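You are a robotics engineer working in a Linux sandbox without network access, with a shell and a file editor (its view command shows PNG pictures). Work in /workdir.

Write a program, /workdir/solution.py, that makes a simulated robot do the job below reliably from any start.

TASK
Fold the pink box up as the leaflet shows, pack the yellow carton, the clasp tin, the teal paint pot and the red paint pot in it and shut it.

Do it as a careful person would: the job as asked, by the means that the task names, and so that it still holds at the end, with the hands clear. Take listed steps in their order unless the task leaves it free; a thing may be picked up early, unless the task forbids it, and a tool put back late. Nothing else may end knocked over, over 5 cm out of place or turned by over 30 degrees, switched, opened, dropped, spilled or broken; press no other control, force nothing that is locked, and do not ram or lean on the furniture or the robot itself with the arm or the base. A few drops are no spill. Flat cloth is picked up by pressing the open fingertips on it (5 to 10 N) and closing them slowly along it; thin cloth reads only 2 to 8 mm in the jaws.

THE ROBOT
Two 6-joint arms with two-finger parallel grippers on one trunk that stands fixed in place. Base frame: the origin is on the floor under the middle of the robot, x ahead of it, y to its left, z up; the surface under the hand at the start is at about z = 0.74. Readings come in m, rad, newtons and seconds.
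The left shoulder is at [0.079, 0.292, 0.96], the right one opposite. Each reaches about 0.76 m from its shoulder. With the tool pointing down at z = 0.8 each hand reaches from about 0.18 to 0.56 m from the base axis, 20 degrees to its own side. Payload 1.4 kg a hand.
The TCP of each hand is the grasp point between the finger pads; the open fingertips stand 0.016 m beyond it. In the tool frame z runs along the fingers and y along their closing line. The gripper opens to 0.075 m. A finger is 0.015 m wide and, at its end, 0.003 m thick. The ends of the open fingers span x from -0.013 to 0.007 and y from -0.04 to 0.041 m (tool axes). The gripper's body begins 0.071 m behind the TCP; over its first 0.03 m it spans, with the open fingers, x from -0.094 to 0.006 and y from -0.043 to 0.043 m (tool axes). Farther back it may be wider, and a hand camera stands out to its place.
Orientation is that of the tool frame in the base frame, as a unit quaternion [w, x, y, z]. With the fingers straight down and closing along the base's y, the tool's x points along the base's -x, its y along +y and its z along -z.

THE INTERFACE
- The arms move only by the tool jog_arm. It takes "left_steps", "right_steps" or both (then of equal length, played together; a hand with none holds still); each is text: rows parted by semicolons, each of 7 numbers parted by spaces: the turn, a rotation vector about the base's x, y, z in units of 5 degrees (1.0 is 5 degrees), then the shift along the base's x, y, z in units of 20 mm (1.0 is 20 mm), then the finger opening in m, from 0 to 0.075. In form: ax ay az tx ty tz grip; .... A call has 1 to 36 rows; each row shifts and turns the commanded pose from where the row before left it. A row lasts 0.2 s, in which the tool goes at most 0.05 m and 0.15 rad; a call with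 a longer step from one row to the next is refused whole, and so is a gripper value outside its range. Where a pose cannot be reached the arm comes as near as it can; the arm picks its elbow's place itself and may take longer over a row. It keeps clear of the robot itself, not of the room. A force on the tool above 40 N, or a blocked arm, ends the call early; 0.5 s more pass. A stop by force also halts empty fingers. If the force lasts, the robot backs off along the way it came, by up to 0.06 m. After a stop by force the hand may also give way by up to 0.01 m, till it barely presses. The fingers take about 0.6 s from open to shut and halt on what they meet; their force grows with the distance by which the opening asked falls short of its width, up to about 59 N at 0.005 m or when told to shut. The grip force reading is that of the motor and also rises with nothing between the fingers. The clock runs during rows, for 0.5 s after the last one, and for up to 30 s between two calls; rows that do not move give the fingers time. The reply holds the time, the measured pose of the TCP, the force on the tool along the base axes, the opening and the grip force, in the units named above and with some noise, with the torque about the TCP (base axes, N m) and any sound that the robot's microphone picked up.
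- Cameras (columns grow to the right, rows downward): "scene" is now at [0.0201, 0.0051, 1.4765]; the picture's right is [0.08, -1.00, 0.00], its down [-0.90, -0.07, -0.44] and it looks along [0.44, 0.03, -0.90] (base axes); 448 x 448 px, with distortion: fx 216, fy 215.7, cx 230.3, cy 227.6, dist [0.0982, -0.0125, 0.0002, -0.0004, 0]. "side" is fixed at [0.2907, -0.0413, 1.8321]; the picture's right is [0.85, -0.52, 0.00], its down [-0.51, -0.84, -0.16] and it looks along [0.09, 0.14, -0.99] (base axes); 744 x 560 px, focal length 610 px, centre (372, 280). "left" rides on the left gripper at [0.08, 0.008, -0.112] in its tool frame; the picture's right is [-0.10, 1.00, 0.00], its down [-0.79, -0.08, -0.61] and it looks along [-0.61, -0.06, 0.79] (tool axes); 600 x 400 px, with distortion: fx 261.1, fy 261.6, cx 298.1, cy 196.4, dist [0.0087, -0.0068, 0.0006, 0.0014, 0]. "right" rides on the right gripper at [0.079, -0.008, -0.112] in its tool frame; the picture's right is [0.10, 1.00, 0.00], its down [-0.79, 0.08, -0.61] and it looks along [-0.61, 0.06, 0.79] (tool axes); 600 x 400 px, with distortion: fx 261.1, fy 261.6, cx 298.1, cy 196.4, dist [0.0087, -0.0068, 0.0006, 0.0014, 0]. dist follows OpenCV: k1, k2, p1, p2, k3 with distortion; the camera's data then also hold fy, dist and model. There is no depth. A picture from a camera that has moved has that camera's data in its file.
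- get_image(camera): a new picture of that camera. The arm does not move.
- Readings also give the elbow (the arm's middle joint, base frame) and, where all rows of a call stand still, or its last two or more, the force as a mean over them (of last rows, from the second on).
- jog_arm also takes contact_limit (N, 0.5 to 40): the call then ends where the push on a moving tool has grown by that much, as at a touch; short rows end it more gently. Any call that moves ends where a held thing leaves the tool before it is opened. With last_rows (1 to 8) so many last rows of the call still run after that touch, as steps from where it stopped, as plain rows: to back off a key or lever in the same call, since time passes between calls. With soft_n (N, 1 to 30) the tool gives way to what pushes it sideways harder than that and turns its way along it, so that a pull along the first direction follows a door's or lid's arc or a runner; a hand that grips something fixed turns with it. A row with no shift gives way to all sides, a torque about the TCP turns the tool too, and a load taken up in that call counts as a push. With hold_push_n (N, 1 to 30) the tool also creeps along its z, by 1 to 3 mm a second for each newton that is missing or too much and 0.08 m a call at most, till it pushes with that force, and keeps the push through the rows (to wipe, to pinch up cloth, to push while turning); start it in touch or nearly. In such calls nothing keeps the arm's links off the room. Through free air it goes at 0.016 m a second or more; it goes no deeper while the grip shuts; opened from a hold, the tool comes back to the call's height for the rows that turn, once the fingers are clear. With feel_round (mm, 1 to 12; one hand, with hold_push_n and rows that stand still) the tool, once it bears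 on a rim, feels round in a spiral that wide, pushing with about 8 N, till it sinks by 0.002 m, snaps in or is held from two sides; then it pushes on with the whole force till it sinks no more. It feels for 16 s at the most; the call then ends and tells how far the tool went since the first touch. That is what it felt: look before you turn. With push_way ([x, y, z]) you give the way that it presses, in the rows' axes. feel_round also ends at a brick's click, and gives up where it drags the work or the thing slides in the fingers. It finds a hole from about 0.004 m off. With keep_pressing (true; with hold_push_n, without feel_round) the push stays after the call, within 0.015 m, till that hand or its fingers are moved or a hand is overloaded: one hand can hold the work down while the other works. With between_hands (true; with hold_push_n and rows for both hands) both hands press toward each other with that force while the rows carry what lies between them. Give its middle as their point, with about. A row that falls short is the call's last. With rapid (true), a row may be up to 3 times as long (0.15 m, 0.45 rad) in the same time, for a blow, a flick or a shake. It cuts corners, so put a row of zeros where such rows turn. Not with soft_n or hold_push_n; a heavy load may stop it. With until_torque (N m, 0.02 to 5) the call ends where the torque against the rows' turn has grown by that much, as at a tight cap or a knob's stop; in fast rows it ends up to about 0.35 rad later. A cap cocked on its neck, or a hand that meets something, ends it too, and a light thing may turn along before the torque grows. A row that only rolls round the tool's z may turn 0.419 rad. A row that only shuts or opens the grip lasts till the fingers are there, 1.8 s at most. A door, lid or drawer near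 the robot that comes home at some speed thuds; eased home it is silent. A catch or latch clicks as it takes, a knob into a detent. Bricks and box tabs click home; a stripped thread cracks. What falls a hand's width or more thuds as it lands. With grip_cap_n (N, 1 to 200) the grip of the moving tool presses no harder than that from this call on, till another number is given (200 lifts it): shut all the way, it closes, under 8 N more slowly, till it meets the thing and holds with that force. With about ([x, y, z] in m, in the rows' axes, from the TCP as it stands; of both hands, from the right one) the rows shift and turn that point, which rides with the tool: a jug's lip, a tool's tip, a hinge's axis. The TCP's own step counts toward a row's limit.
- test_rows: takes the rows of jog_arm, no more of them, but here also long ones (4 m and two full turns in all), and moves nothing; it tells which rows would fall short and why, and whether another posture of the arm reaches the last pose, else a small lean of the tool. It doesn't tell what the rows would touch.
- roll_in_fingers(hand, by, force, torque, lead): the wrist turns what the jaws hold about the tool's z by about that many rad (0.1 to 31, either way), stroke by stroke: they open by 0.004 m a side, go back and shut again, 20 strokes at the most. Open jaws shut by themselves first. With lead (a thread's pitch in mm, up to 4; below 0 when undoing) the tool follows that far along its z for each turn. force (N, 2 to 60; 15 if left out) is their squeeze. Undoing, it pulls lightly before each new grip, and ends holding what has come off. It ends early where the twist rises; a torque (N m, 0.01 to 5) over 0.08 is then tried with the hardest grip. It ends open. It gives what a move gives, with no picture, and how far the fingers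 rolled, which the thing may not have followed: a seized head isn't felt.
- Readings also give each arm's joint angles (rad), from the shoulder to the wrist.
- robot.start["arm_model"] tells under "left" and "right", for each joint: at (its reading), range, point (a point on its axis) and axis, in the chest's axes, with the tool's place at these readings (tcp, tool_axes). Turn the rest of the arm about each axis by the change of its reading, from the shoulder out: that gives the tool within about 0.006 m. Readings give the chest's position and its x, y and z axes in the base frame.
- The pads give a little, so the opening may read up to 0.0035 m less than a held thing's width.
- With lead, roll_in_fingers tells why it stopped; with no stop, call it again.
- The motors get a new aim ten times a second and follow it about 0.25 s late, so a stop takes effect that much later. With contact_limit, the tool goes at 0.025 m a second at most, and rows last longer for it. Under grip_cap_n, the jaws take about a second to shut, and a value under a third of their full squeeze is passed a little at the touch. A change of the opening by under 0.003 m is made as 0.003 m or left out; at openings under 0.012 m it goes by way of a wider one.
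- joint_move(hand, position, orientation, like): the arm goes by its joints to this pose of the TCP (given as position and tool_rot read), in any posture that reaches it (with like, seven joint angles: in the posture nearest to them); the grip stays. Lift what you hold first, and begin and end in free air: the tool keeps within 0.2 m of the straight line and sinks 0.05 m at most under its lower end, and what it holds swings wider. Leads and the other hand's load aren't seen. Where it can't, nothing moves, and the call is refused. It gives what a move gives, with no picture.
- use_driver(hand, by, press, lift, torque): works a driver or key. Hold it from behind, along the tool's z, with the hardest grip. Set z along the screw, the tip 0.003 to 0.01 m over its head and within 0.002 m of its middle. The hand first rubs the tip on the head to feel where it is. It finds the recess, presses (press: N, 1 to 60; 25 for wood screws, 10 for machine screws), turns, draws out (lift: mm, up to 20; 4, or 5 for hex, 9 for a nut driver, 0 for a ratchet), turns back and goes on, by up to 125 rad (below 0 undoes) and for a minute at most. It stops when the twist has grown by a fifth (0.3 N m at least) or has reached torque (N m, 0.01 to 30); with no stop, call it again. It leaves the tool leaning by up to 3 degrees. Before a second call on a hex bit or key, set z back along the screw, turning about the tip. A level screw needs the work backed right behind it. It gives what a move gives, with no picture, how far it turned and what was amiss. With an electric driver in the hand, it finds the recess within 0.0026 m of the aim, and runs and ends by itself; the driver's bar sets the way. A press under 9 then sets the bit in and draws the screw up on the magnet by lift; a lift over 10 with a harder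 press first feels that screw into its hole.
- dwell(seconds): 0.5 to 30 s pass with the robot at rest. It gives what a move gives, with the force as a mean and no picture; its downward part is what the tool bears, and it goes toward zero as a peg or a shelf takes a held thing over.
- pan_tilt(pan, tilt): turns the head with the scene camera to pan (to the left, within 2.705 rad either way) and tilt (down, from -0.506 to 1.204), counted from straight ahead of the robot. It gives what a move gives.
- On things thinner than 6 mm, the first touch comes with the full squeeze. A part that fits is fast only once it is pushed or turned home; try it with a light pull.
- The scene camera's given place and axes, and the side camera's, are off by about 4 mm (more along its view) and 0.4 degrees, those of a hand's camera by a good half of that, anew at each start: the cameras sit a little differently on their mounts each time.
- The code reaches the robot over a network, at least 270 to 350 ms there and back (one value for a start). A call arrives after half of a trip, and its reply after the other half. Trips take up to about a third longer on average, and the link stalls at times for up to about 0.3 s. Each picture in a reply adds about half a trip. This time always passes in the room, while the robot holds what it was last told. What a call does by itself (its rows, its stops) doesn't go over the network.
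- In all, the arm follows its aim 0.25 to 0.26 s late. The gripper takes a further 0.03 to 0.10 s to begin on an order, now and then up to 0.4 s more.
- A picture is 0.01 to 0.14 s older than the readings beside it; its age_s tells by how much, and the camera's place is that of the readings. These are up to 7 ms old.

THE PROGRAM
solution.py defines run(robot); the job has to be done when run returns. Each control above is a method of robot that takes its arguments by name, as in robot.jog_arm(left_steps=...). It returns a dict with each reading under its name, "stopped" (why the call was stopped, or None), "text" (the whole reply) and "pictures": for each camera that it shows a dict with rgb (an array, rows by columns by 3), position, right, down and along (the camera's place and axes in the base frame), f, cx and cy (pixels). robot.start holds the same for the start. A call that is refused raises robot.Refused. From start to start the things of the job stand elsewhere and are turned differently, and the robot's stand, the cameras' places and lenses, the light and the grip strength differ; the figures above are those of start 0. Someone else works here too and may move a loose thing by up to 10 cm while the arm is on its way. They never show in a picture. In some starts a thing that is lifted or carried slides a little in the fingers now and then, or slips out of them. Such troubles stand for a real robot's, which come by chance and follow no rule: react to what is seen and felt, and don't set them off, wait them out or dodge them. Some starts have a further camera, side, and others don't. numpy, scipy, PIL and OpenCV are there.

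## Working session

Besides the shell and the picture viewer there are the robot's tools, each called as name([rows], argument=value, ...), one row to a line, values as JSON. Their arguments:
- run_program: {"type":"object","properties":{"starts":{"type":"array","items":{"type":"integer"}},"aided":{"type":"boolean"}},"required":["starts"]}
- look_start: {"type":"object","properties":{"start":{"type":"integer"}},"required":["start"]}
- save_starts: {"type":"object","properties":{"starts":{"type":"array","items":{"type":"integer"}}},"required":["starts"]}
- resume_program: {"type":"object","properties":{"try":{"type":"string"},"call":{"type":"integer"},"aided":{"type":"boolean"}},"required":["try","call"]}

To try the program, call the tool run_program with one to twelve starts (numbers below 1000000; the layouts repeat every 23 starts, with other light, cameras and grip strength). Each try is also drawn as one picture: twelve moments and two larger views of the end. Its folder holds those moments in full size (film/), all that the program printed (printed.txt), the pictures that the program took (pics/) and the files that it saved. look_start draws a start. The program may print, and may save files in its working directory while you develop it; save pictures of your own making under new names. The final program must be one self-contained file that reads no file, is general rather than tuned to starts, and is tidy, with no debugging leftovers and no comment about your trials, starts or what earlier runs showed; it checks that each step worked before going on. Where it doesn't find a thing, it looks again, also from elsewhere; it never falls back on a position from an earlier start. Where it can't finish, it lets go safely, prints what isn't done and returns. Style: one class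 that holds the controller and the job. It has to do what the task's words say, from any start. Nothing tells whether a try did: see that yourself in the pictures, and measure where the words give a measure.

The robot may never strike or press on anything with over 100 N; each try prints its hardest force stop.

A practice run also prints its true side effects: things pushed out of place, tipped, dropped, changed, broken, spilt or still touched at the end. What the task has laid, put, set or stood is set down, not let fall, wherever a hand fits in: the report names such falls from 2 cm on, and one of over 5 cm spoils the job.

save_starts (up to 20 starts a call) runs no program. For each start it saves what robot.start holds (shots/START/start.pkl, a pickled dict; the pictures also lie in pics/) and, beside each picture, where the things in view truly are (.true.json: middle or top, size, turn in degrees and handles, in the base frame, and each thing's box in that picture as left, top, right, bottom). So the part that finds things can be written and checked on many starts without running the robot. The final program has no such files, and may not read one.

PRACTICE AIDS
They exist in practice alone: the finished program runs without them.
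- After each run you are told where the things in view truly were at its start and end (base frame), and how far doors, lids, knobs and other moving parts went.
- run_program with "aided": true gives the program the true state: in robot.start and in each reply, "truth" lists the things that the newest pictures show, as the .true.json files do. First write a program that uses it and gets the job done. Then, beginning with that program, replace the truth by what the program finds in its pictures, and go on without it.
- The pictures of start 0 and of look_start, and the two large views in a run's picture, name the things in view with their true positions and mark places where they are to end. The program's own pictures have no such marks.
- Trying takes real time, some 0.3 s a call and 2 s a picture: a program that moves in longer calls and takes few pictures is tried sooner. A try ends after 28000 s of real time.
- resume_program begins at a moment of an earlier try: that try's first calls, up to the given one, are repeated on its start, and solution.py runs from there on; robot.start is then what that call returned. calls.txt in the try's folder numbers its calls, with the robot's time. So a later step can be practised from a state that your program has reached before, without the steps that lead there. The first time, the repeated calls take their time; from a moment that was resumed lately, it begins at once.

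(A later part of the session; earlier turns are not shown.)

run_program(starts=[66,68,69,70,71,72,73,74,75,76,77,78], aided=true)

```text
start 66: the program ran to its end; ended at 869 s after 474 calls; force stops 0; side effects: none; picture: runs/065_start66/film.png
truly, at the start (base frame, m): pink box middle [0.438, -0.089, 0.741], turned -101.0 degrees; yellow carton middle [0.438, -0.274, 0.753], turned -158.0 degrees; pink box inside top [0.44, -0.089, 0.743], turned -101.0 degrees; clasp tin middle [0.557, -0.315, 0.751], turned -36.0 degrees; teal paint pot middle [0.574, 0.114, 0.756], turned 104.0 degrees; red paint pot middle [0.61, 0.053, 0.756], turned 150.0 degrees; price tag middle [0.425, 0.42, 0.765], turned -90.0 degrees; pink clay dish middle [0.34, 0.464, 0.751], turned -90.0 degrees; card holder middle [0.425, 0.42, 0.747], turned -90.0 degrees; stepped side panel middle [0.55, 0.458, 0.854], turned -90.0 degrees; green clay dish middle [0.34, 0.376, 0.751], turned -90.0 degrees; green cat key ring middle [0.33, 0.587, 0.773], turned -90.0 degrees; blue bear key ring middle [0.39, 0.587, 0.773], turned -90.0 degrees; stepped side panel middle [0.55, 0.382, 0.854], turned -90.0 degrees; panel holder middle [0.55, 0.42, 0.752], turned -90.0 degrees; pink box right front ear middle [0.323, -0.178, 0.741], turned to -0.0 degrees (shut 90.0, open 0.0)
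truly, at the end (base frame, m): pink box middle [0.406, 0.037, 0.741], turned -180.0 degrees; yellow carton middle [0.379, 0.018, 0.756], turned -180.0 degrees; pink box inside top [0.406, 0.035, 0.743], turned -180.0 degrees; clasp tin middle [0.451, 0.017, 0.754], turned -36.0 degrees; teal paint pot middle [0.439, 0.067, 0.759], turned 29.0 degrees; red paint pot middle [0.374, 0.068, 0.759], turned 83.0 degrees; green clay dish middle [0.34, 0.376, 0.751], turned -90.0 degrees; pink box right front ear middle [0.348, 0.105, 0.764], turned to 89.6 degrees (shut 90.0, open 0.0); pink box wall top middle [0.406, 0.105, 0.787], turned to 82.1 degrees (shut 90.0, open 0.0); price tag middle [0.425, 0.42, 0.765], turned -90.0 degrees; pink clay dish middle [0.34, 0.464, 0.751], turned -90.0 degrees; pink box front wall middle [0.406, 0.109, 0.764], turned to 89.4 degrees (shut 90.0, open 0.0); pink box inner wall middle [0.406, 0.102, 0.765], turned to 96.9 degrees (shut 90.0, open 0.0); pink box lid flap middle [0.406, 0.097, 0.763], turned to 84.6 degrees (shut 90.0, open 0.0); card holder middle [0.425, 0.42, 0.747], turned -90.0 degrees; pink box right side middle [0.32, 0.036, 0.764], turned to 89.6 degrees (shut 90.0, open 0.0)
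truly, parts that move: pink box right front ear turns from 90 (shut) to 0 (open) degrees: -0 at the start, -38.8 to 148.4 on the way, 89.6 at the end; pink box right side turns from 90 (shut) to 0 (open) degrees: 0 at the start, 0 to 149.4 on the way, 89.6 at the end; pink box inner wall turns from 90 (shut) to 0 (open) degrees: 0 at the start, 0 to 109.6 on the way, 96.9 at the end; pink box wall top turns from 90 (shut) to 0 (open) degrees: -0 at the start, -0 to 98.4 on the way, 82.1 at the end; pink box front wall turns from 90 (shut) to 0 (open) degrees: -0 at the start, -0 to 90.7 on the way, 89.4 at the end; pink box left front ear turns from 90 (shut) to 0 (open) degrees: -0 at the start, -23.7 to 152.4 on the way, 89.6 at the end; pink box left side turns from 90 (shut) to 0 (open) degrees: 0 at the start, -0.1 to 145 on the way, 89.8 at the end; pink box back wall turns from 90 (shut) to 0 (open) degrees: -0 at the start, -0 to 90.6 on the way, 87.4 at the end
survey#44 clear_the_way#97 lay_blank#106 fold_sides#159 fold_ears#212 fold_front#250 fold_wings#319 fold_flap#351 pack_all#435 close#466 t869

start 68: the program ran to its end; ended at 832 s after 442 calls; force stops 0; side effects: none; picture: runs/065_start68/film.png
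truly, at the start (base frame, m): pink box middle [0.387, -0.064, 0.741], turned -96.0 degrees; yellow carton middle [0.344, -0.337, 0.753], turned 98.0 degrees; pink box inside top [0.389, -0.064, 0.743], turned -96.0 degrees; clasp tin middle [0.594, -0.331, 0.751], turned -149.0 degrees; teal paint pot middle [0.314, 0.225, 0.756], turned -138.0 degrees; red paint pot middle [0.442, 0.177, 0.756], turned 129.0 degrees; pink box left front ear middle [0.301, 0.054, 0.741], turned to -0.0 degrees (shut 90.0, open 0.0); pink box left side middle [0.398, 0.045, 0.741], turned to 0.0 degrees (shut 90.0, open 0.0); pink box front wall middle [0.293, -0.054, 0.741], turned to -0.0 degrees (shut 90.0, open 0.0); pink box wall top middle [0.267, -0.052, 0.741], turned to -0.0 degrees (shut 90.0, open 0.0); pink box inner wall middle [0.242, -0.05, 0.741], turned to 0.0 degrees (shut 90.0, open 0.0); pink box right front ear middle [0.28, -0.163, 0.741], turned to -0.0 degrees (shut 90.0, open 0.0); pink box left back ear middle [0.491, 0.036, 0.741], turned to 0.0 degrees (shut 90.0, open 0.0); pink box right side middle [0.376, -0.172, 0.741], turned to 0.0 degrees (shut 90.0, open 0.0); pink box back wall middle [0.481, -0.073, 0.741], turned to -0.0 degrees (shut 90.0, open 0.0); green clay dish middle [0.29, 0.326, 0.751], turned -90.0 degrees
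truly, at the end (base frame, m): pink box middle [0.4, 0.028, 0.741], turned -179.0 degrees; yellow carton middle [0.375, 0.007, 0.756], turned -179.0 degrees; pink box inside top [0.4, 0.026, 0.743], turned -179.0 degrees; clasp tin middle [0.443, 0.007, 0.754], turned -149.0 degrees; teal paint pot middle [0.432, 0.058, 0.759], turned 178.0 degrees; red paint pot middle [0.369, 0.057, 0.759], turned 50.0 degrees; green clay dish middle [0.29, 0.326, 0.751], turned -90.0 degrees; price tag middle [0.375, 0.37, 0.765], turned -90.0 degrees; pink clay dish middle [0.29, 0.414, 0.751], turned -90.0 degrees; card holder middle [0.375, 0.37, 0.747], turned -90.0 degrees; stepped side panel middle [0.5, 0.332, 0.854], turned -90.0 degrees; pink box right front ear middle [0.341, 0.095, 0.764], turned to 89.6 degrees (shut 90.0, open 0.0); pink box wall top middle [0.399, 0.096, 0.787], turned to 81.9 degrees (shut 90.0, open 0.0); stepped side panel middle [0.5, 0.408, 0.854], turned -90.0 degrees; pink box front wall middle [0.399, 0.1, 0.764], turned to 89.4 degrees (shut 90.0, open 0.0); pink box inner wall middle [0.399, 0.092, 0.765], turned to 97.1 degrees (shut 90.0, open 0.0)
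truly, parts that move: pink box left front ear turns from 90 (shut) to 0 (open) degrees: -0 at the start, -29.8 to 151.2 on the way, 89.6 at the end; pink box left side turns from 90 (shut) to 0 (open) degrees: 0 at the start, 0 to 147.4 on the way, 89.4 at the end; pink box front wall turns from 90 (shut) to 0 (open) degrees: -0 at the start, -0 to 90.7 on the way, 89.4 at the end; pink box wall top turns from 90 (shut) to 0 (open) degrees: -0 at the start, -0 to 98 on the way, 81.9 at the end; pink box inner wall turns from 90 (shut) to 0 (open) degrees: 0 at the start, 0 to 110.9 on the way, 97.1 at the end; pink box right front ear turns from 90 (shut) to 0 (open) degrees: -0 at the start, -21.5 to 150 on the way, 89.6 at the end; pink box left back ear turns from 90 (shut) to 0 (open) degrees: 0 at the start, -29.8 to 151.6 on the way, 89.5 at the end; pink box right side turns from 90 (shut) to 0 (open) degrees: 0 at the start, 0 to 144 on the way, 89.4 at the end
survey#44 clear_the_way#70 lay_blank#79 fold_sides#128 fold_ears#182 fold_front#226 fold_wings#300 fold_flap#330 pack_all#409 close#434 t832

start 69: the program ran to its end; ended at 925 s after 486 calls; force stops 0; side effects: none; picture: runs/065_start69/film.png
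truly, at the start (base frame, m): pink box middle [0.428, 0.017, 0.741], turned -59.0 degrees; yellow carton middle [0.317, -0.244, 0.753], turned -25.0 degrees; pink box inside top [0.429, 0.018, 0.743], turned -59.0 degrees; clasp tin middle [0.495, -0.202, 0.751], turned -50.0 degrees; teal paint pot middle [0.39, 0.206, 0.756], turned -142.0 degrees; red paint pot middle [0.271, 0.267, 0.756], turned 106.0 degrees; pink box inner wall middle [0.303, -0.058, 0.741], turned to 0.0 degrees (shut 90.0, open 0.0); pink box wall top middle [0.325, -0.045, 0.741], turned to -0.0 degrees (shut 90.0, open 0.0); pink box right front ear middle [0.401, -0.126, 0.741], turned to -0.0 degrees (shut 90.0, open 0.0); pink box front wall middle [0.347, -0.032, 0.741], turned to -0.0 degrees (shut 90.0, open 0.0); pink box left front ear middle [0.289, 0.061, 0.741], turned to -0.0 degrees (shut 90.0, open 0.0); pink box left side middle [0.372, 0.111, 0.741], turned to 0.0 degrees (shut 90.0, open 0.0); pink box right side middle [0.484, -0.077, 0.741], turned to 0.0 degrees (shut 90.0, open 0.0); pink box left back ear middle [0.453, 0.158, 0.741], turned to 0.0 degrees (shut 90.0, open 0.0); pink box back wall middle [0.509, 0.065, 0.741], turned to -0.0 degrees (shut 90.0, open 0.0); pink box left lid wing middle [0.537, 0.197, 0.741], turned to 0.0 degrees (shut 90.0, open 0.0)
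truly, at the end (base frame, m): pink box middle [0.398, 0.069, 0.741], turned -180.0 degrees; yellow carton middle [0.373, 0.053, 0.756], turned 0.0 degrees; pink box inside top [0.398, 0.068, 0.743], turned -180.0 degrees; clasp tin middle [0.443, 0.049, 0.754], turned -64.0 degrees; teal paint pot middle [0.432, 0.097, 0.759], turned 142.0 degrees; red paint pot middle [0.367, 0.101, 0.759], turned 76.0 degrees; pink box right front ear middle [0.34, 0.137, 0.764], turned to 89.6 degrees (shut 90.0, open 0.0); green clay dish middle [0.29, 0.426, 0.751], turned -90.0 degrees; pink box wall top middle [0.398, 0.138, 0.787], turned to 80.1 degrees (shut 90.0, open 0.0); pink box front wall middle [0.398, 0.141, 0.764], turned to 89.4 degrees (shut 90.0, open 0.0); pink box inner wall middle [0.398, 0.134, 0.766], turned to 98.9 degrees (shut 90.0, open 0.0); pink box lid flap middle [0.398, 0.129, 0.766], turned to 85.8 degrees (shut 90.0, open 0.0); pink box right side middle [0.311, 0.069, 0.764], turned to 89.6 degrees (shut 90.0, open 0.0); pink box right lid wing middle [0.319, 0.064, 0.768], turned to 100.4 degrees (shut 90.0, open 0.0); price tag middle [0.375, 0.47, 0.765], turned -90.0 degrees; stepped side panel middle [0.5, 0.432, 0.854], turned -90.0 degrees
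truly, parts that move: pink box inner wall turns from 90 (shut) to 0 (open) degrees: 0 at the start, 0 to 110 on the way, 98.9 at the end; pink box wall top turns from 90 (shut) to 0 (open) degrees: -0 at the start, -0 to 98.4 on the way, 80.1 at the end; pink box right front ear turns from 90 (shut) to 0 (open) degrees: -0 at the start, -34.3 to 149.1 on the way, 89.6 at the end; pink box front wall turns from 90 (shut) to 0 (open) degrees: -0 at the start, -0 to 90.7 on the way, 89.4 at the end; pink box left front ear turns from 90 (shut) to 0 (open) degrees: -0 at the start, -27 to 150.2 on the way, 89.6 at the end; pink box left side turns from 90 (shut) to 0 (open) degrees: 0 at the start, 0 to 146.2 on the way, 89.6 at the end; pink box right side turns from 90 (shut) to 0 (open) degrees: 0 at the start, -0.1 to 148.6 on the way, 89.6 at the end; pink box left back ear turns from 90 (shut) to 0 (open) degrees: 0 at the start, -27 to 154 on the way, 89.4 at the end
survey#46 clear_the_way#88 lay_blank#108 fold_sides#164 fold_ears#218 fold_front#258 fold_wings#330 fold_flap#363 pack_all#449 close#478 t924

start 70: the program ran to its end; ended at 958 s after 510 calls; force stops 0; side effects: none; picture: runs/065_start70/film.png
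truly, at the start (base frame, m): pink box middle [0.461, 0.035, 0.741], turned -91.0 degrees; yellow carton middle [0.366, -0.161, 0.753], turned -152.0 degrees; pink box inside top [0.462, 0.035, 0.743], turned -91.0 degrees; clasp tin middle [0.68, -0.177, 0.751], turned 92.0 degrees; teal paint pot middle [0.405, 0.264, 0.756], turned -136.0 degrees; red paint pot middle [0.564, 0.198, 0.756], turned 179.0 degrees; pink box left front ear middle [0.367, 0.146, 0.741], turned to -0.0 degrees (shut 90.0, open 0.0); pink box inner wall middle [0.315, 0.039, 0.741], turned to 0.0 degrees (shut 90.0, open 0.0); pink box right front ear middle [0.361, -0.072, 0.741], turned to -0.0 degrees (shut 90.0, open 0.0); pink box wall top middle [0.341, 0.038, 0.741], turned to -0.0 degrees (shut 90.0, open 0.0); pink box front wall middle [0.367, 0.037, 0.741], turned to -0.0 degrees (shut 90.0, open 0.0); pink box left side middle [0.464, 0.144, 0.741], turned to 0.0 degrees (shut 90.0, open 0.0); pink box right side middle [0.458, -0.074, 0.741], turned to 0.0 degrees (shut 90.0, open 0.0); pink box left back ear middle [0.557, 0.141, 0.741], turned to 0.0 degrees (shut 90.0, open 0.0); pink box right back ear middle [0.552, -0.076, 0.741], turned to 0.0 degrees (shut 90.0, open 0.0); pink box back wall middle [0.555, 0.032, 0.741], turned to -0.0 degrees (shut 90.0, open 0.0)
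truly, at the end (base frame, m): pink box middle [0.399, 0.11, 0.741], turned 179.0 degrees; yellow carton middle [0.381, 0.093, 0.756], turned 179.0 degrees; pink box inside top [0.399, 0.108, 0.743], turned 179.0 degrees; clasp tin middle [0.449, 0.091, 0.754], turned 78.0 degrees; teal paint pot middle [0.437, 0.142, 0.759], turned 134.0 degrees; red paint pot middle [0.372, 0.144, 0.759], turned 101.0 degrees; pink box right front ear middle [0.342, 0.179, 0.764], turned to 89.6 degrees (shut 90.0, open 0.0); pink box wall top middle [0.4, 0.178, 0.787], turned to 81.3 degrees (shut 90.0, open 0.0); pink box right side middle [0.313, 0.111, 0.764], turned to 89.5 degrees (shut 90.0, open 0.0); pink box front wall middle [0.4, 0.182, 0.764], turned to 89.4 degrees (shut 90.0, open 0.0); pink box right lid wing middle [0.32, 0.106, 0.768], turned to 99.4 degrees (shut 90.0, open 0.0); pink box inner wall middle [0.4, 0.175, 0.765], turned to 97.7 degrees (shut 90.0, open 0.0); pink box lid flap middle [0.4, 0.17, 0.764], turned to 85.3 degrees (shut 90.0, open 0.0); pink box lid middle [0.399, 0.103, 0.784], turned to 94.3 degrees (shut 90.0, open 0.0); green clay dish middle [0.34, 0.476, 0.751], turned -90.0 degrees; pink box right back ear middle [0.337, 0.042, 0.764], turned to 89.4 degrees (shut 90.0, open 0.0)
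truly, parts that move: pink box left front ear turns from 90 (shut) to 0 (open) degrees: -0 at the start, -16 to 152.2 on the way, 89.6 at the end; pink box inner wall turns from 90 (shut) to 0 (open) degrees: 0 at the start, 0 to 110.4 on the way, 97.7 at the end; pink box right front ear turns from 90 (shut) to 0 (open) degrees: -0 at the start, -33.6 to 150 on the way, 89.6 at the end; pink box wall top turns from 90 (shut) to 0 (open) degrees: -0 at the start, -0 to 98.3 on the way, 81.3 at the end; pink box front wall turns from 90 (shut) to 0 (open) degrees: -0 at the start, -0 to 90.8 on the way, 89.4 at the end; pink box left side turns from 90 (shut) to 0 (open) degrees: 0 at the start, -0.1 to 141.9 on the way, 89.5 at the end; pink box right side turns from 90 (shut) to 0 (open) degrees: 0 at the start, 0 to 148.2 on the way, 89.5 at the end; pink box left back ear turns from 90 (shut) to 0 (open) degrees: 0 at the start, -15.9 to 154.1 on the way, 89.4 at the end
survey#44 clear_the_way#87 lay_blank#105 fold_sides#158 fold_ears#208 fold_front#249 fold_wings#317 fold_flap#348 pack_all#472 close#502 t958

start 71: the program ran to its end; ended at 862 s after 448 calls; force stops 0; side effects: none; picture: runs/065_start71/film.png
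truly, at the start (base frame, m): pink box middle [0.422, -0.108, 0.741], turned -71.0 degrees; yellow carton middle [0.358, -0.302, 0.753], turned 151.0 degrees; pink box inside top [0.423, -0.108, 0.743], turned -71.0 degrees; clasp tin middle [0.526, -0.367, 0.751], turned -172.0 degrees; teal paint pot middle [0.354, 0.064, 0.756], turned 128.0 degrees; red paint pot middle [0.516, 0.096, 0.756], turned -149.0 degrees; pink clay dish middle [0.29, 0.414, 0.751], turned -90.0 degrees; price tag middle [0.375, 0.37, 0.765], turned -90.0 degrees; green clay dish middle [0.29, 0.326, 0.751], turned -90.0 degrees; card holder middle [0.375, 0.37, 0.747], turned -90.0 degrees; green cat key ring middle [0.28, 0.537, 0.773], turned -90.0 degrees; blue bear key ring middle [0.34, 0.537, 0.773], turned -90.0 degrees; stepped side panel middle [0.5, 0.408, 0.854], turned -90.0 degrees; stepped side panel middle [0.5, 0.332, 0.854], turned -90.0 degrees; pink box right front ear middle [0.365, -0.242, 0.741], turned to -0.0 degrees (shut 90.0, open 0.0); panel holder middle [0.5, 0.37, 0.752], turned -90.0 degrees
truly, at the end (base frame, m): pink box middle [0.397, 0.037, 0.741], turned -179.0 degrees; yellow carton middle [0.371, 0.019, 0.756], turned -179.0 degrees; pink box inside top [0.397, 0.035, 0.743], turned -179.0 degrees; clasp tin middle [0.441, 0.018, 0.754], turned -157.0 degrees; teal paint pot middle [0.429, 0.072, 0.759], turned 129.0 degrees; red paint pot middle [0.366, 0.07, 0.759], turned 153.0 degrees; green clay dish middle [0.29, 0.326, 0.751], turned -90.0 degrees; price tag middle [0.375, 0.37, 0.765], turned -90.0 degrees; pink clay dish middle [0.29, 0.414, 0.751], turned -90.0 degrees; card holder middle [0.375, 0.37, 0.747], turned -90.0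 degrees; stepped side panel middle [0.5, 0.332, 0.854], turned -90.0 degrees; pink box right front ear middle [0.338, 0.104, 0.764], turned to 89.6 degrees (shut 90.0, open 0.0); pink box wall top middle [0.396, 0.105, 0.787], turned to 81.9 degrees (shut 90.0, open 0.0); stepped side panel middle [0.5, 0.408, 0.854], turned -90.0 degrees; pink box front wall middle [0.396, 0.109, 0.764], turned to 89.4 degrees (shut 90.0, open 0.0); pink box inner wall middle [0.396, 0.102, 0.765], turned to 97.1 degrees (shut 90.0, open 0.0)
truly, parts that move: pink box right front ear turns from 90 (shut) to 0 (open) degrees: -0 at the start, -29.4 to 150.6 on the way, 89.6 at the end; pink box inner wall turns from 90 (shut) to 0 (open) degrees: 0 at the start, 0 to 110 on the way, 97.1 at the end; pink box wall top turns from 90 (shut) to 0 (open) degrees: -0 at the start, -0 to 98.2 on the way, 81.9 at the end; pink box front wall turns from 90 (shut) to 0 (open) degrees: -0 at the start, -0 to 90.7 on the way, 89.4 at the end; pink box left side turns from 90 (shut) to 0 (open) degrees: 0 at the start, 0 to 146.9 on the way, 89.5 at the end; pink box left back ear turns from 90 (shut) to 0 (open) degrees: 0 at the start, -28 to 155 on the way, 89.4 at the end; pink box left front ear turns from 90 (shut) to 0 (open) degrees: -0 at the start, -28 to 149.8 on the way, 89.6 at the end; pink box left lid wing turns from 90 (shut) to 0 (open) degrees: 0 at the start, -0.1 to 172 on the way, 99.6 at the end
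survey#45 clear_the_way#86 lay_blank#103 fold_sides#152 fold_ears#202 fold_front#242 fold_wings#310 fold_flap#338 pack_all#412 close#440 t862

start 72: the program ran to its end; ended at 923 s after 489 calls; force stops 0; side effects: none; picture: runs/065_start72/film.png
truly, at the start (base frame, m): pink box middle [0.363, 0.109, 0.741], turned -77.0 degrees; yellow carton middle [0.327, -0.183, 0.753], turned -67.0 degrees; pink box inside top [0.365, 0.11, 0.743], turned -77.0 degrees; clasp tin middle [0.424, -0.08, 0.751], turned -44.0 degrees; teal paint pot middle [0.538, 0.335, 0.756], turned -155.0 degrees; red paint pot middle [0.379, 0.368, 0.756], turned 161.0 degrees; pink box right front ear middle [0.293, -0.018, 0.741], turned to -0.0 degrees (shut 90.0, open 0.0); pink box wall top middle [0.246, 0.083, 0.741], turned to -0.0 degrees (shut 90.0, open 0.0); pink box front wall middle [0.271, 0.089, 0.741], turned to -0.0 degrees (shut 90.0, open 0.0); pink box right side middle [0.387, 0.003, 0.741], turned to 0.0 degrees (shut 90.0, open 0.0); pink box inner wall middle [0.221, 0.077, 0.741], turned to -0.0 degrees (shut 90.0, open 0.0); pink box left side middle [0.339, 0.216, 0.741], turned to 0.0 degrees (shut 90.0, open 0.0); pink box left front ear middle [0.245, 0.195, 0.741], turned to -0.0 degrees (shut 90.0, open 0.0); pink box left back ear middle [0.431, 0.236, 0.741], turned to 0.0 degrees (shut 90.0, open 0.0); pink box right back ear middle [0.479, 0.024, 0.741], turned to 0.0 degrees (shut 90.0, open 0.0); pink box back wall middle [0.455, 0.13, 0.741], turned to -0.0 degrees (shut 90.0, open 0.0)
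truly, at the end (base frame, m): pink box middle [0.4, 0.107, 0.741], turned -180.0 degrees; yellow carton middle [0.374, 0.087, 0.756], turned -180.0 degrees; pink box inside top [0.4, 0.106, 0.743], turned -180.0 degrees; clasp tin middle [0.444, 0.09, 0.754], turned -60.0 degrees; teal paint pot middle [0.435, 0.141, 0.759], turned 115.0 degrees; red paint pot middle [0.369, 0.143, 0.759], turned 56.0 degrees; pink box right front ear middle [0.342, 0.176, 0.764], turned to 89.6 degrees (shut 90.0, open 0.0); pink box wall top middle [0.4, 0.176, 0.787], turned to 80.5 degrees (shut 90.0, open 0.0); pink box front wall middle [0.4, 0.179, 0.764], turned to 89.4 degrees (shut 90.0, open 0.0); pink box inner wall middle [0.4, 0.172, 0.765], turned to 98.4 degrees (shut 90.0, open 0.0); pink box right side middle [0.313, 0.107, 0.764], turned to 89.6 degrees (shut 90.0, open 0.0); pink box right lid wing middle [0.321, 0.102, 0.767], turned to 100.1 degrees (shut 90.0, open 0.0); pink box lid flap middle [0.4, 0.167, 0.763], turned to 84.7 degrees (shut 90.0, open 0.0); pink box lid middle [0.4, 0.1, 0.784], turned to 94.9 degrees (shut 90.0, open 0.0); green clay dish middle [0.29, 0.476, 0.751], turned -90.0 degrees; pink box left front ear middle [0.458, 0.176, 0.764], turned to 89.6 degrees (shut 90.0, open 0.0)
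truly, parts that move: pink box right front ear turns from 90 (shut) to 0 (open) degrees: -0 at the start, -28.9 to 149.6 on the way, 89.6 at the end; pink box wall top turns from 90 (shut) to 0 (open) degrees: -0 at the start, -0 to 98.4 on the way, 80.5 at the end; pink box front wall turns from 90 (shut) to 0 (open) degrees: -0 at the start, -0 to 90.7 on the way, 89.4 at the end; pink box right side turns from 90 (shut) to 0 (open) degrees: 0 at the start, -0.1 to 147.1 on the way, 89.6 at the end; pink box inner wall turns from 90 (shut) to 0 (open) degrees: -0 at the start, -0 to 109.6 on the way, 98.4 at the end; pink box left side turns from 90 (shut) to 0 (open) degrees: 0 at the start, 0 to 143.7 on the way, 89.6 at the end; pink box left front ear turns from 90 (shut) to 0 (open) degrees: -0 at the start, -20.7 to 150.1 on the way, 89.6 at the end; pink box left back ear turns from 90 (shut) to 0 (open) degrees: 0 at the start, -20.6 to 154.6 on the way, 89.4 at the end
survey#57 clear_the_way#90 lay_blank#99 fold_sides#152 fold_ears#208 fold_front#251 fold_wings#330 fold_flap#364 pack_all#455 close#481 t923

start 73: the program ran to its end; ended at 1039 s after 525 calls; force stops 1, the hardest at 41 N; side effects: none; picture: runs/065_start73/film.png
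truly, at the start (base frame, m): pink box middle [0.548, 0.127, 0.741], turned 77.0 degrees; yellow carton middle [0.392, -0.309, 0.753], turned 87.0 degrees; pink box inside top [0.546, 0.127, 0.743], turned 77.0 degrees; clasp tin middle [0.321, -0.142, 0.751], turned -121.0 degrees; teal paint pot middle [0.286, 0.299, 0.756], turned 28.0 degrees; red paint pot middle [0.439, -0.088, 0.756], turned 172.0 degrees; pink box lid middle [0.369, 0.167, 0.741], turned to 0.0 degrees (shut 90.0, open 0.0); pink box lid flap middle [0.287, 0.186, 0.741], turned to 0.0 degrees (shut 90.0, open 0.0); pink box left lid wing middle [0.345, 0.071, 0.741], turned to 0.0 degrees (shut 90.0, open 0.0); pink box back wall middle [0.456, 0.148, 0.741], turned to -0.0 degrees (shut 90.0, open 0.0); pink box right lid wing middle [0.388, 0.264, 0.741], turned to 0.0 degrees (shut 90.0, open 0.0); pink box left back ear middle [0.433, 0.041, 0.741], turned to 0.0 degrees (shut 90.0, open 0.0); pink box right back ear middle [0.48, 0.254, 0.741], turned to 0.0 degrees (shut 90.0, open 0.0); pink box left side middle [0.524, 0.02, 0.741], turned to 0.0 degrees (shut 90.0, open 0.0); pink box right side middle [0.572, 0.233, 0.741], turned to 0.0 degrees (shut 90.0, open 0.0); stepped side panel middle [0.5, 0.432, 0.854], turned -90.0 degrees
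truly, at the end (base frame, m): pink box middle [0.404, 0.056, 0.741], turned -180.0 degrees; yellow carton middle [0.378, 0.037, 0.756], turned 0.0 degrees; pink box inside top [0.404, 0.054, 0.743], turned -180.0 degrees; clasp tin middle [0.446, 0.037, 0.754], turned -166.0 degrees; teal paint pot middle [0.435, 0.085, 0.759], turned -5.0 degrees; red paint pot middle [0.372, 0.083, 0.759], turned 129.0 degrees; green clay dish middle [0.29, 0.426, 0.751], turned -90.0 degrees; pink box wall top middle [0.404, 0.125, 0.787], turned to 80.1 degrees (shut 90.0, open 0.0); pink box front wall middle [0.404, 0.128, 0.764], turned to 89.4 degrees (shut 90.0, open 0.0); pink box inner wall middle [0.404, 0.121, 0.766], turned to 98.9 degrees (shut 90.0, open 0.0); price tag middle [0.375, 0.47, 0.765], turned -90.0 degrees; pink box lid flap middle [0.404, 0.117, 0.763], turned to 87.1 degrees (shut 90.0, open 0.0); stepped side panel middle [0.5, 0.432, 0.854], turned -90.0 degrees; pink box right side middle [0.318, 0.056, 0.764], turned to 89.4 degrees (shut 90.0, open 0.0); pink box right lid wing middle [0.325, 0.052, 0.767], turned to 99.4 degrees (shut 90.0, open 0.0); card holder middle [0.375, 0.47, 0.747], turned -90.0 degrees
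truly, parts that move: pink box lid turns from 90 (shut) to 0 (open) degrees: 0 at the start, -0.7 to 92.9 on the way, 92.9 at the end; pink box lid flap turns from 90 (shut) to 0 (open) degrees: 0 at the start, 0 to 111.6 on the way, 87.1 at the end; pink box left lid wing turns from 90 (shut) to 0 (open) degrees: 0 at the start, -0.2 to 172 on the way, 99.8 at the end; pink box back wall turns from 90 (shut) to 0 (open) degrees: -0 at the start, -0.1 to 90.5 on the way, 89.2 at the end; pink box right lid wing turns from 90 (shut) to 0 (open) degrees: 0 at the start, 0 to 172 on the way, 99.4 at the end; pink box left back ear turns from 90 (shut) to 0 (open) degrees: 0 at the start, -28 to 156.4 on the way, 89.5 at the end; pink box right back ear turns from 90 (shut) to 0 (open) degrees: 0 at the start, -25.1 to 153.7 on the way, 89.5 at the end; pink box left side turns from 90 (shut) to 0 (open) degrees: 0 at the start, -0.1 to 146.9 on the way, 89.4 at the end
survey#45 clear_the_way#89 lay_blank#161 fold_sides#214 fold_ears#268 fold_front#306 fold_wings#381 fold_flap#413 pack_all#493 close#517 t1038

start 74: the program ran to its end; ended at 726 s after 392 calls; force stops 0; side effects: none; picture: runs/065_start74/film.png
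truly, at the start (base frame, m): pink box middle [0.464, 0.082, 0.741], turned -109.0 degrees; yellow carton middle [0.5, -0.147, 0.753], turned -98.0 degrees; pink box inside top [0.466, 0.081, 0.743], turned -109.0 degrees; clasp tin middle [0.609, -0.164, 0.751], turned -147.0 degrees; teal paint pot middle [0.469, 0.329, 0.756], turned 139.0 degrees; red paint pot middle [0.483, 0.265, 0.756], turned 140.0 degrees; folded t-shirt middle [0.45, -0.513, 0.771], turned -89.0 degrees; pink clay dish middle [0.34, 0.564, 0.751], turned -90.0 degrees; folded t-shirt middle [0.441, -0.51, 0.75], turned -91.0 degrees; green clay dish middle [0.34, 0.476, 0.751], turned -90.0 degrees; price tag middle [0.425, 0.52, 0.765], turned -90.0 degrees; green cat key ring middle [0.33, 0.687, 0.773], turned -90.0 degrees; card holder middle [0.425, 0.52, 0.747], turned -90.0 degrees; blue bear key ring middle [0.39, 0.687, 0.773], turned -90.0 degrees; stepped side panel middle [0.55, 0.558, 0.854], turned -90.0 degrees; stepped side panel middle [0.55, 0.482, 0.854], turned -90.0 degrees
truly, at the end (base frame, m): pink box middle [0.404, 0.033, 0.741], turned -46.0 degrees; yellow carton middle [0.548, -0.331, 0.753], turned 180.0 degrees; pink box inside top [0.405, 0.034, 0.743], turned -46.0 degrees; clasp tin middle [0.542, -0.237, 0.751], turned -148.0 degrees; teal paint pot middle [0.469, 0.329, 0.756], turned 139.0 degrees; red paint pot middle [0.401, 0.312, 0.756], turned 125.0 degrees; pink box left side middle [0.339, 0.1, 0.763], turned to 72.3 degrees (shut 90.0, open 0.0); pink box left back ear middle [0.408, 0.133, 0.771], turned to 81.3 degrees (shut 90.0, open 0.0); green clay dish middle [0.34, 0.476, 0.751], turned -90.0 degrees; pink box inner wall middle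 [0.338, -0.03, 0.79], turned to 56.2 degrees (shut 90.0, open 0.0); pink box wall top middle [0.326, -0.042, 0.772], turned to 46.1 degrees (shut 90.0, open 0.0); pink box left front ear middle [0.305, 0.03, 0.771], turned to 79.3 degrees (shut 90.0, open 0.0); pink box right front ear middle [0.393, -0.069, 0.77], turned to 69.4 degrees (shut 90.0, open 0.0); pink box left lid wing middle [0.47, 0.233, 0.742], turned to 1.2 degrees (shut 90.0, open 0.0); pink box front wall middle [0.339, -0.029, 0.755], turned to 37.1 degrees (shut 90.0, open 0.0); folded t-shirt middle [0.45, -0.513, 0.771], turned -89.0 degrees
truly, parts that move: pink box left front ear turns from 90 (shut) to 0 (open) degrees: -0 at the start, -9.4 to 150.4 on the way, 79.3 at the end; pink box inner wall turns from 90 (shut) to 0 (open) degrees: 0 at the start, 0 to 110.8 on the way, 56.2 at the end; pink box wall top turns from 90 (shut) to 0 (open) degrees: -0 at the start, -0 to 98.4 on the way, 46.1 at the end; pink box front wall turns from 90 (shut) to 0 (open) degrees: -0 at the start, -0 to 91 on the way, 37.1 at the end; pink box left side turns from 90 (shut) to 0 (open) degrees: 0 at the start, 0 to 140.2 on the way, 72.3 at the end; pink box right front ear turns from 90 (shut) to 0 (open) degrees: -0 at the start, -33.1 to 152.5 on the way, 69.4 at the end; pink box right side turns from 90 (shut) to 0 (open) degrees: 0 at the start, 0 to 147.9 on the way, 76.7 at the end; pink box back wall turns from 90 (shut) to 0 (open) degrees: -0 at the start, -0 to 15.1 on the way, 0.4 at the end
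Trouble: the tabs of the inner wall did not snap in
Trouble: the tabs of the inner wall did not snap in
Trouble: the tabs of the inner wall did not snap in
survey#44 clear_the_way#93 lay_blank#110 fold_sides#158 fold_ears#210 FAIL#392 fold_front: Stuck('gave up') t726

start 75: the program ran to its end; ended at 867 s after 464 calls; force stops 0; side effects: none; picture: runs/065_start75/film.png
truly, at the start (base frame, m): pink box middle [0.42, -0.022, 0.741], turned -106.0 degrees; yellow carton middle [0.284, -0.298, 0.753], turned -34.0 degrees; pink box inside top [0.422, -0.023, 0.743], turned -106.0 degrees; clasp tin middle [0.523, -0.281, 0.751], turned -56.0 degrees; teal paint pot middle [0.553, 0.125, 0.756], turned 108.0 degrees; red paint pot middle [0.29, 0.164, 0.756], turned -164.0 degrees; pink box inner wall middle [0.281, 0.018, 0.741], turned to 0.0 degrees (shut 90.0, open 0.0); pink box wall top middle [0.305, 0.011, 0.741], turned to -0.0 degrees (shut 90.0, open 0.0); pink box front wall middle [0.33, 0.004, 0.741], turned to -0.0 degrees (shut 90.0, open 0.0); pink box left front ear middle [0.358, 0.11, 0.741], turned to -0.0 degrees (shut 90.0, open 0.0); pink box right front ear middle [0.297, -0.1, 0.741], turned to -0.0 degrees (shut 90.0, open 0.0); pink box left side middle [0.451, 0.083, 0.741], turned to 0.0 degrees (shut 90.0, open 0.0); pink box right side middle [0.39, -0.127, 0.741], turned to 0.0 degrees (shut 90.0, open 0.0); pink box right back ear middle [0.48, -0.153, 0.741], turned to 0.0 degrees (shut 90.0, open 0.0); pink box back wall middle [0.511, -0.048, 0.741], turned to -0.0 degrees (shut 90.0, open 0.0); green clay dish middle [0.29, 0.326, 0.751], turned -90.0 degrees
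truly, at the end (base frame, m): pink box middle [0.406, 0.037, 0.741], turned 180.0 degrees; yellow carton middle [0.378, 0.018, 0.756], turned 1.0 degrees; pink box inside top [0.406, 0.035, 0.743], turned 180.0 degrees; clasp tin middle [0.449, 0.015, 0.754], turned -56.0 degrees; teal paint pot middle [0.436, 0.067, 0.759], turned 32.0 degrees; red paint pot middle [0.374, 0.069, 0.759], turned 166.0 degrees; green clay dish middle [0.29, 0.326, 0.751], turned -90.0 degrees; price tag middle [0.375, 0.37, 0.765], turned -90.0 degrees; pink clay dish middle [0.29, 0.414, 0.751], turned -90.0 degrees; card holder middle [0.375, 0.37, 0.747], turned -90.0 degrees; stepped side panel middle [0.5, 0.332, 0.854], turned -90.0 degrees; pink box right front ear middle [0.348, 0.106, 0.764], turned to 89.6 degrees (shut 90.0, open 0.0); pink box wall top middle [0.406, 0.105, 0.787], turned to 81.5 degrees (shut 90.0, open 0.0); stepped side panel middle [0.5, 0.408, 0.854], turned -90.0 degrees; pink box front wall middle [0.406, 0.109, 0.764], turned to 89.4 degrees (shut 90.0, open 0.0); pink box inner wall middle [0.406, 0.102, 0.765], turned to 97.5 degrees (shut 90.0, open 0.0)
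truly, parts that move: pink box inner wall turns from 90 (shut) to 0 (open) degrees: 0 at the start, 0 to 109.7 on the way, 97.5 at the end; pink box wall top turns from 90 (shut) to 0 (open) degrees: -0 at the start, -0 to 97.8 on the way, 81.5 at the end; pink box front wall turns from 90 (shut) to 0 (open) degrees: -0 at the start, -0 to 90.7 on the way, 89.4 at the end; pink box left front ear turns from 90 (shut) to 0 (open) degrees: -0 at the start, -26.6 to 152.6 on the way, 89.6 at the end; pink box right front ear turns from 90 (shut) to 0 (open) degrees: -0 at the start, -27.8 to 149.6 on the way, 89.6 at the end; pink box left side turns from 90 (shut) to 0 (open) degrees: 0 at the start, 0 to 145.9 on the way, 89.6 at the end; pink box right side turns from 90 (shut) to 0 (open) degrees: 0 at the start, 0 to 146.3 on the way, 89.6 at the end; pink box right back ear turns from 90 (shut) to 0 (open) degrees: 0 at the start, -27.8 to 156.9 on the way, 89.4 at the end
survey#45 clear_the_way#73 lay_blank#81 fold_sides#133 fold_ears#187 fold_front#227 fold_wings#301 fold_flap#332 pack_all#428 close#456 t867

start 76: the program ran to its end; ended at 1336 s after 714 calls; force stops 1, the hardest at 41 N; side effects: none; picture: runs/065_start76/film.png
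truly, at the start (base frame, m): pink box middle [0.454, 0.056, 0.741], turned -90.0 degrees; yellow carton middle [0.575, -0.137, 0.753], turned 44.0 degrees; pink box inside top [0.456, 0.056, 0.743], turned -90.0 degrees; clasp tin middle [0.394, -0.148, 0.751], turned 115.0 degrees; teal paint pot middle [0.393, 0.245, 0.756], turned 75.0 degrees; red paint pot middle [0.547, 0.218, 0.756], turned -141.0 degrees; pink box right front ear middle [0.356, -0.052, 0.741], turned to -0.0 degrees (shut 90.0, open 0.0); pink box right side middle [0.453, -0.053, 0.741], turned to 0.0 degrees (shut 90.0, open 0.0); pink box left front ear middle [0.358, 0.166, 0.741], turned to -0.0 degrees (shut 90.0, open 0.0); pink box inner wall middle [0.308, 0.057, 0.741], turned to -0.0 degrees (shut 90.0, open 0.0); pink box wall top middle [0.334, 0.057, 0.741], turned to -0.0 degrees (shut 90.0, open 0.0); pink box front wall middle [0.36, 0.057, 0.741], turned to -0.0 degrees (shut 90.0, open 0.0); pink box left side middle [0.455, 0.165, 0.741], turned to 0.0 degrees (shut 90.0, open 0.0); pink box right back ear middle [0.547, -0.053, 0.741], turned to 0.0 degrees (shut 90.0, open 0.0); pink box back wall middle [0.548, 0.055, 0.741], turned to -0.0 degrees (shut 90.0, open 0.0); pink box left back ear middle [0.548, 0.164, 0.741], turned to 0.0 degrees (shut 90.0, open 0.0)
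truly, at the end (base frame, m): pink box middle [0.502, -0.2, 0.741], turned 166.0 degrees; yellow carton middle [0.459, -0.215, 0.756], turned -10.0 degrees; pink box inside top [0.502, -0.202, 0.743], turned 166.0 degrees; clasp tin middle [0.399, -0.356, 0.751], turned 70.0 degrees; teal paint pot middle [0.391, 0.301, 0.756], turned 89.0 degrees; red paint pot middle [0.534, 0.327, 0.756], turned -126.0 degrees; pink box right lid wing middle [0.382, -0.352, 0.79], turned to 99.9 degrees (shut 90.0, open 0.0); pink box right back ear middle [0.425, -0.254, 0.764], turned to 82.0 degrees (shut 90.0, open 0.0); pink box right side middle [0.419, -0.179, 0.764], turned to 90.3 degrees (shut 90.0, open 0.0); pink box lid flap middle [0.441, -0.442, 0.809], turned to 48.7 degrees (shut 90.0, open 0.0); pink box lid middle [0.459, -0.373, 0.773], turned to -0.2 degrees (shut 90.0, open 0.0); pink box back wall middle [0.479, -0.29, 0.748], turned to 16.7 degrees (shut 90.0, open 0.0); green clay dish middle [0.39, 0.476, 0.751], turned -90.0 degrees; pink box right front ear middle [0.463, -0.119, 0.764], turned to 89.6 degrees (shut 90.0, open 0.0); pink box left lid wing middle [0.536, -0.39, 0.79], turned to 99.0 degrees (shut 90.0, open 0.0); pink box wall top middle [0.519, -0.133, 0.787], turned to 84.5 degrees (shut 90.0, open 0.0)
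truly, parts that move: pink box right front ear turns from 90 (shut) to 0 (open) degrees: -0 at the start, -41.8 to 154.5 on the way, 89.6 at the end; pink box right side turns from 90 (shut) to 0 (open) degrees: 0 at the start, -0.1 to 150.3 on the way, 90.3 at the end; pink box left front ear turns from 90 (shut) to 0 (open) degrees: -0 at the start, -7.4 to 150.8 on the way, 89.6 at the end; pink box inner wall turns from 90 (shut) to 0 (open) degrees: -0 at the start, -0 to 110.2 on the way, 94.5 at the end; pink box wall top turns from 90 (shut) to 0 (open) degrees: -0 at the start, -0 to 98.4 on the way, 84.5 at the end; pink box front wall turns from 90 (shut) to 0 (open) degrees: -0 at the start, -0.3 to 90.7 on the way, 89.4 at the end; pink box left side turns from 90 (shut) to 0 (open) degrees: 0 at the start, 0 to 139.3 on the way, 89.5 at the end; pink box right back ear turns from 90 (shut) to 0 (open) degrees: 0 at the start, -41.7 to 152 on the way, 82 at the end
Trouble: the clasp tin could not be put into the box
Trouble: the clasp tin could not be put into the box
Trouble: the clasp tin could not be put into the box
survey#44 clear_the_way#108 lay_blank#119 fold_sides#171 fold_ears#231 fold_front#291 fold_wings#359 fold_flap#393 FAIL#714 pack_all: Stuck('gave up') t1336

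start 77: the program ran to its end; ended at 831 s after 432 calls; force stops 0; side effects: none; picture: runs/065_start77/film.png
truly, at the start (base frame, m): pink box middle [0.367, -0.072, 0.741], turned -124.0 degrees; yellow carton middle [0.317, -0.326, 0.753], turned 88.0 degrees; pink box inside top [0.368, -0.073, 0.743], turned -124.0 degrees; clasp tin middle [0.401, -0.284, 0.751], turned -143.0 degrees; teal paint pot middle [0.264, 0.167, 0.756], turned 110.0 degrees; red paint pot middle [0.439, 0.219, 0.756], turned -175.0 degrees; pink box inner wall middle [0.246, 0.01, 0.741], turned to 0.0 degrees (shut 90.0, open 0.0); pink box wall top middle [0.267, -0.005, 0.741], turned to -0.0 degrees (shut 90.0, open 0.0); pink box front wall middle [0.289, -0.019, 0.741], turned to -0.0 degrees (shut 90.0, open 0.0); pink box left front ear middle [0.348, 0.072, 0.741], turned to -0.0 degrees (shut 90.0, open 0.0); pink box right front ear middle [0.225, -0.108, 0.741], turned to -0.0 degrees (shut 90.0, open 0.0); pink box right back ear middle [0.383, -0.215, 0.741], turned to 0.0 degrees (shut 90.0, open 0.0); pink box right side middle [0.305, -0.163, 0.741], turned to 0.0 degrees (shut 90.0, open 0.0); pink box left side middle [0.428, 0.018, 0.741], turned to 0.0 degrees (shut 90.0, open 0.0); pink box right lid wing middle [0.465, -0.259, 0.741], turned to 0.0 degrees (shut 90.0, open 0.0); pink box back wall middle [0.445, -0.125, 0.741], turned to -0.0 degrees (shut 90.0, open 0.0)
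truly, at the end (base frame, m): pink box middle [0.403, 0.04, 0.741], turned -179.0 degrees; yellow carton middle [0.378, 0.023, 0.756], turned -179.0 degrees; pink box inside top [0.403, 0.039, 0.743], turned -179.0 degrees; clasp tin middle [0.448, 0.021, 0.754], turned -143.0 degrees; teal paint pot middle [0.435, 0.073, 0.759], turned 97.0 degrees; red paint pot middle [0.371, 0.072, 0.759], turned 112.0 degrees; green clay dish middle [0.24, 0.326, 0.751], turned -90.0 degrees; stepped side panel middle [0.45, 0.332, 0.854], turned -90.0 degrees; price tag middle [0.325, 0.37, 0.765], turned -90.0 degrees; card holder middle [0.325, 0.37, 0.747], turned -90.0 degrees; pink clay dish middle [0.24, 0.414, 0.751], turned -90.0 degrees; stepped side panel middle [0.45, 0.408, 0.854], turned -90.0 degrees; pink box right front ear middle [0.344, 0.108, 0.764], turned to 89.6 degrees (shut 90.0, open 0.0); pink box wall top middle [0.402, 0.109, 0.787], turned to 80.1 degrees (shut 90.0, open 0.0); pink box front wall middle [0.402, 0.112, 0.764], turned to 89.4 degrees (shut 90.0, open 0.0); pink box inner wall middle [0.402, 0.105, 0.766], turned to 98.9 degrees (shut 90.0, open 0.0)
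truly, parts that move: pink box inner wall turns from 90 (shut) to 0 (open) degrees: 0 at the start, 0 to 109.7 on the way, 98.9 at the end; pink box wall top turns from 90 (shut) to 0 (open) degrees: -0 at the start, -0 to 98.3 on the way, 80.1 at the end; pink box front wall turns from 90 (shut) to 0 (open) degrees: -0 at the start, -0 to 90.7 on the way, 89.4 at the end; pink box left front ear turns from 90 (shut) to 0 (open) degrees: -0 at the start, -19.3 to 151.7 on the way, 89.6 at the end; pink box right front ear turns from 90 (shut) to 0 (open) degrees: -0 at the start, -44.2 to 153.1 on the way, 89.6 at the end; pink box right back ear turns from 90 (shut) to 0 (open) degrees: 0 at the start, -44.1 to 154.1 on the way, 89.4 at the end; pink box right side turns from 90 (shut) to 0 (open) degrees: 0 at the start, 0 to 150.8 on the way, 89.5 at the end; pink box left side turns from 90 (shut) to 0 (open) degrees: 0 at the start, -0.1 to 143.4 on the way, 89.8 at the end
survey#44 clear_the_way#57 lay_blank#74 fold_sides#125 fold_ears#175 fold_front#216 fold_wings#283 fold_flap#312 pack_all#398 close#424 t831

start 78: the program ran to its end; ended at 903 s after 486 calls; force stops 0; side effects: none; picture: runs/065_start78/film.png
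truly, at the start (base frame, m): pink box middle [0.443, -0.021, 0.741], turned -63.0 degrees; yellow carton middle [0.352, -0.284, 0.753], turned 135.0 degrees; pink box inside top [0.444, -0.021, 0.743], turned -63.0 degrees; clasp tin middle [0.562, -0.253, 0.751], turned 146.0 degrees; teal paint pot middle [0.478, 0.301, 0.756], turned -1.0 degrees; red paint pot middle [0.339, 0.13, 0.756], turned 87.0 degrees; pink box left front ear middle [0.307, 0.031, 0.741], turned to -0.0 degrees (shut 90.0, open 0.0); pink box left side middle [0.393, 0.076, 0.741], turned to 0.0 degrees (shut 90.0, open 0.0); pink box front wall middle [0.359, -0.064, 0.741], turned to -0.0 degrees (shut 90.0, open 0.0); pink box wall top middle [0.336, -0.076, 0.741], turned to -0.0 degrees (shut 90.0, open 0.0); pink box left back ear middle [0.476, 0.118, 0.741], turned to 0.0 degrees (shut 90.0, open 0.0); pink box inner wall middle [0.313, -0.088, 0.741], turned to 0.0 degrees (shut 90.0, open 0.0); pink box back wall middle [0.526, 0.022, 0.741], turned to -0.0 degrees (shut 90.0, open 0.0); pink box right front ear middle [0.406, -0.163, 0.741], turned to -0.0 degrees (shut 90.0, open 0.0); pink box left lid wing middle [0.563, 0.152, 0.741], turned to 0.0 degrees (shut 90.0, open 0.0); pink box right side middle [0.492, -0.119, 0.741], turned to 0.0 degrees (shut 90.0, open 0.0)
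truly, at the end (base frame, m): pink box middle [0.396, 0.033, 0.741], turned 179.0 degrees; yellow carton middle [0.371, 0.016, 0.756], turned 179.0 degrees; pink box inside top [0.396, 0.031, 0.743], turned 179.0 degrees; clasp tin middle [0.442, 0.012, 0.754], turned 145.0 degrees; teal paint pot middle [0.43, 0.068, 0.759], turned -92.0 degrees; red paint pot middle [0.365, 0.068, 0.759], turned 70.0 degrees; green clay dish middle [0.34, 0.376, 0.751], turned -90.0 degrees; pink box right front ear middle [0.34, 0.103, 0.764], turned to 89.6 degrees (shut 90.0, open 0.0); pink box wall top middle [0.398, 0.101, 0.787], turned to 82.4 degrees (shut 90.0, open 0.0); pink clay dish middle [0.34, 0.464, 0.751], turned -90.0 degrees; price tag middle [0.425, 0.42, 0.765], turned -90.0 degrees; pink box front wall middle [0.398, 0.105, 0.764], turned to 89.4 degrees (shut 90.0, open 0.0); pink box inner wall middle [0.398, 0.098, 0.765], turned to 96.6 degrees (shut 90.0, open 0.0); pink box lid flap middle [0.397, 0.093, 0.763], turned to 84.9 degrees (shut 90.0, open 0.0); card holder middle [0.425, 0.42, 0.747], turned -90.0 degrees; pink box right side middle [0.31, 0.035, 0.764], turned to 89.6 degrees (shut 90.0, open 0.0)
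truly, parts that move: pink box left front ear turns from 90 (shut) to 0 (open) degrees: -0 at the start, -25.1 to 151.1 on the way, 89.6 at the end; pink box left side turns from 90 (shut) to 0 (open) degrees: 0 at the start, 0 to 145.2 on the way, 89.6 at the end; pink box front wall turns from 90 (shut) to 0 (open) degrees: -0 at the start, -0 to 90.7 on the way, 89.4 at the end; pink box wall top turns from 90 (shut) to 0 (open) degrees: -0 at the start, -0 to 98.2 on the way, 82.4 at the end; pink box left back ear turns from 90 (shut) to 0 (open) degrees: 0 at the start, -25.1 to 154.9 on the way, 89.4 at the end; pink box inner wall turns from 90 (shut) to 0 (open) degrees: 0 at the start, 0 to 108.6 on the way, 96.6 at the end; pink box back wall turns from 90 (shut) to 0 (open) degrees: -0 at the start, -0 to 90.6 on the way, 87.4 at the end; pink box right front ear turns from 90 (shut) to 0 (open) degrees: -0 at the start, -25 to 152 on the way, 89.6 at the end
survey#44 clear_the_way#88 lay_blank#103 fold_sides#160 fold_ears#211 fold_front#254 fold_wings#329 fold_flap#362 pack_all#445 close#478 t903
```

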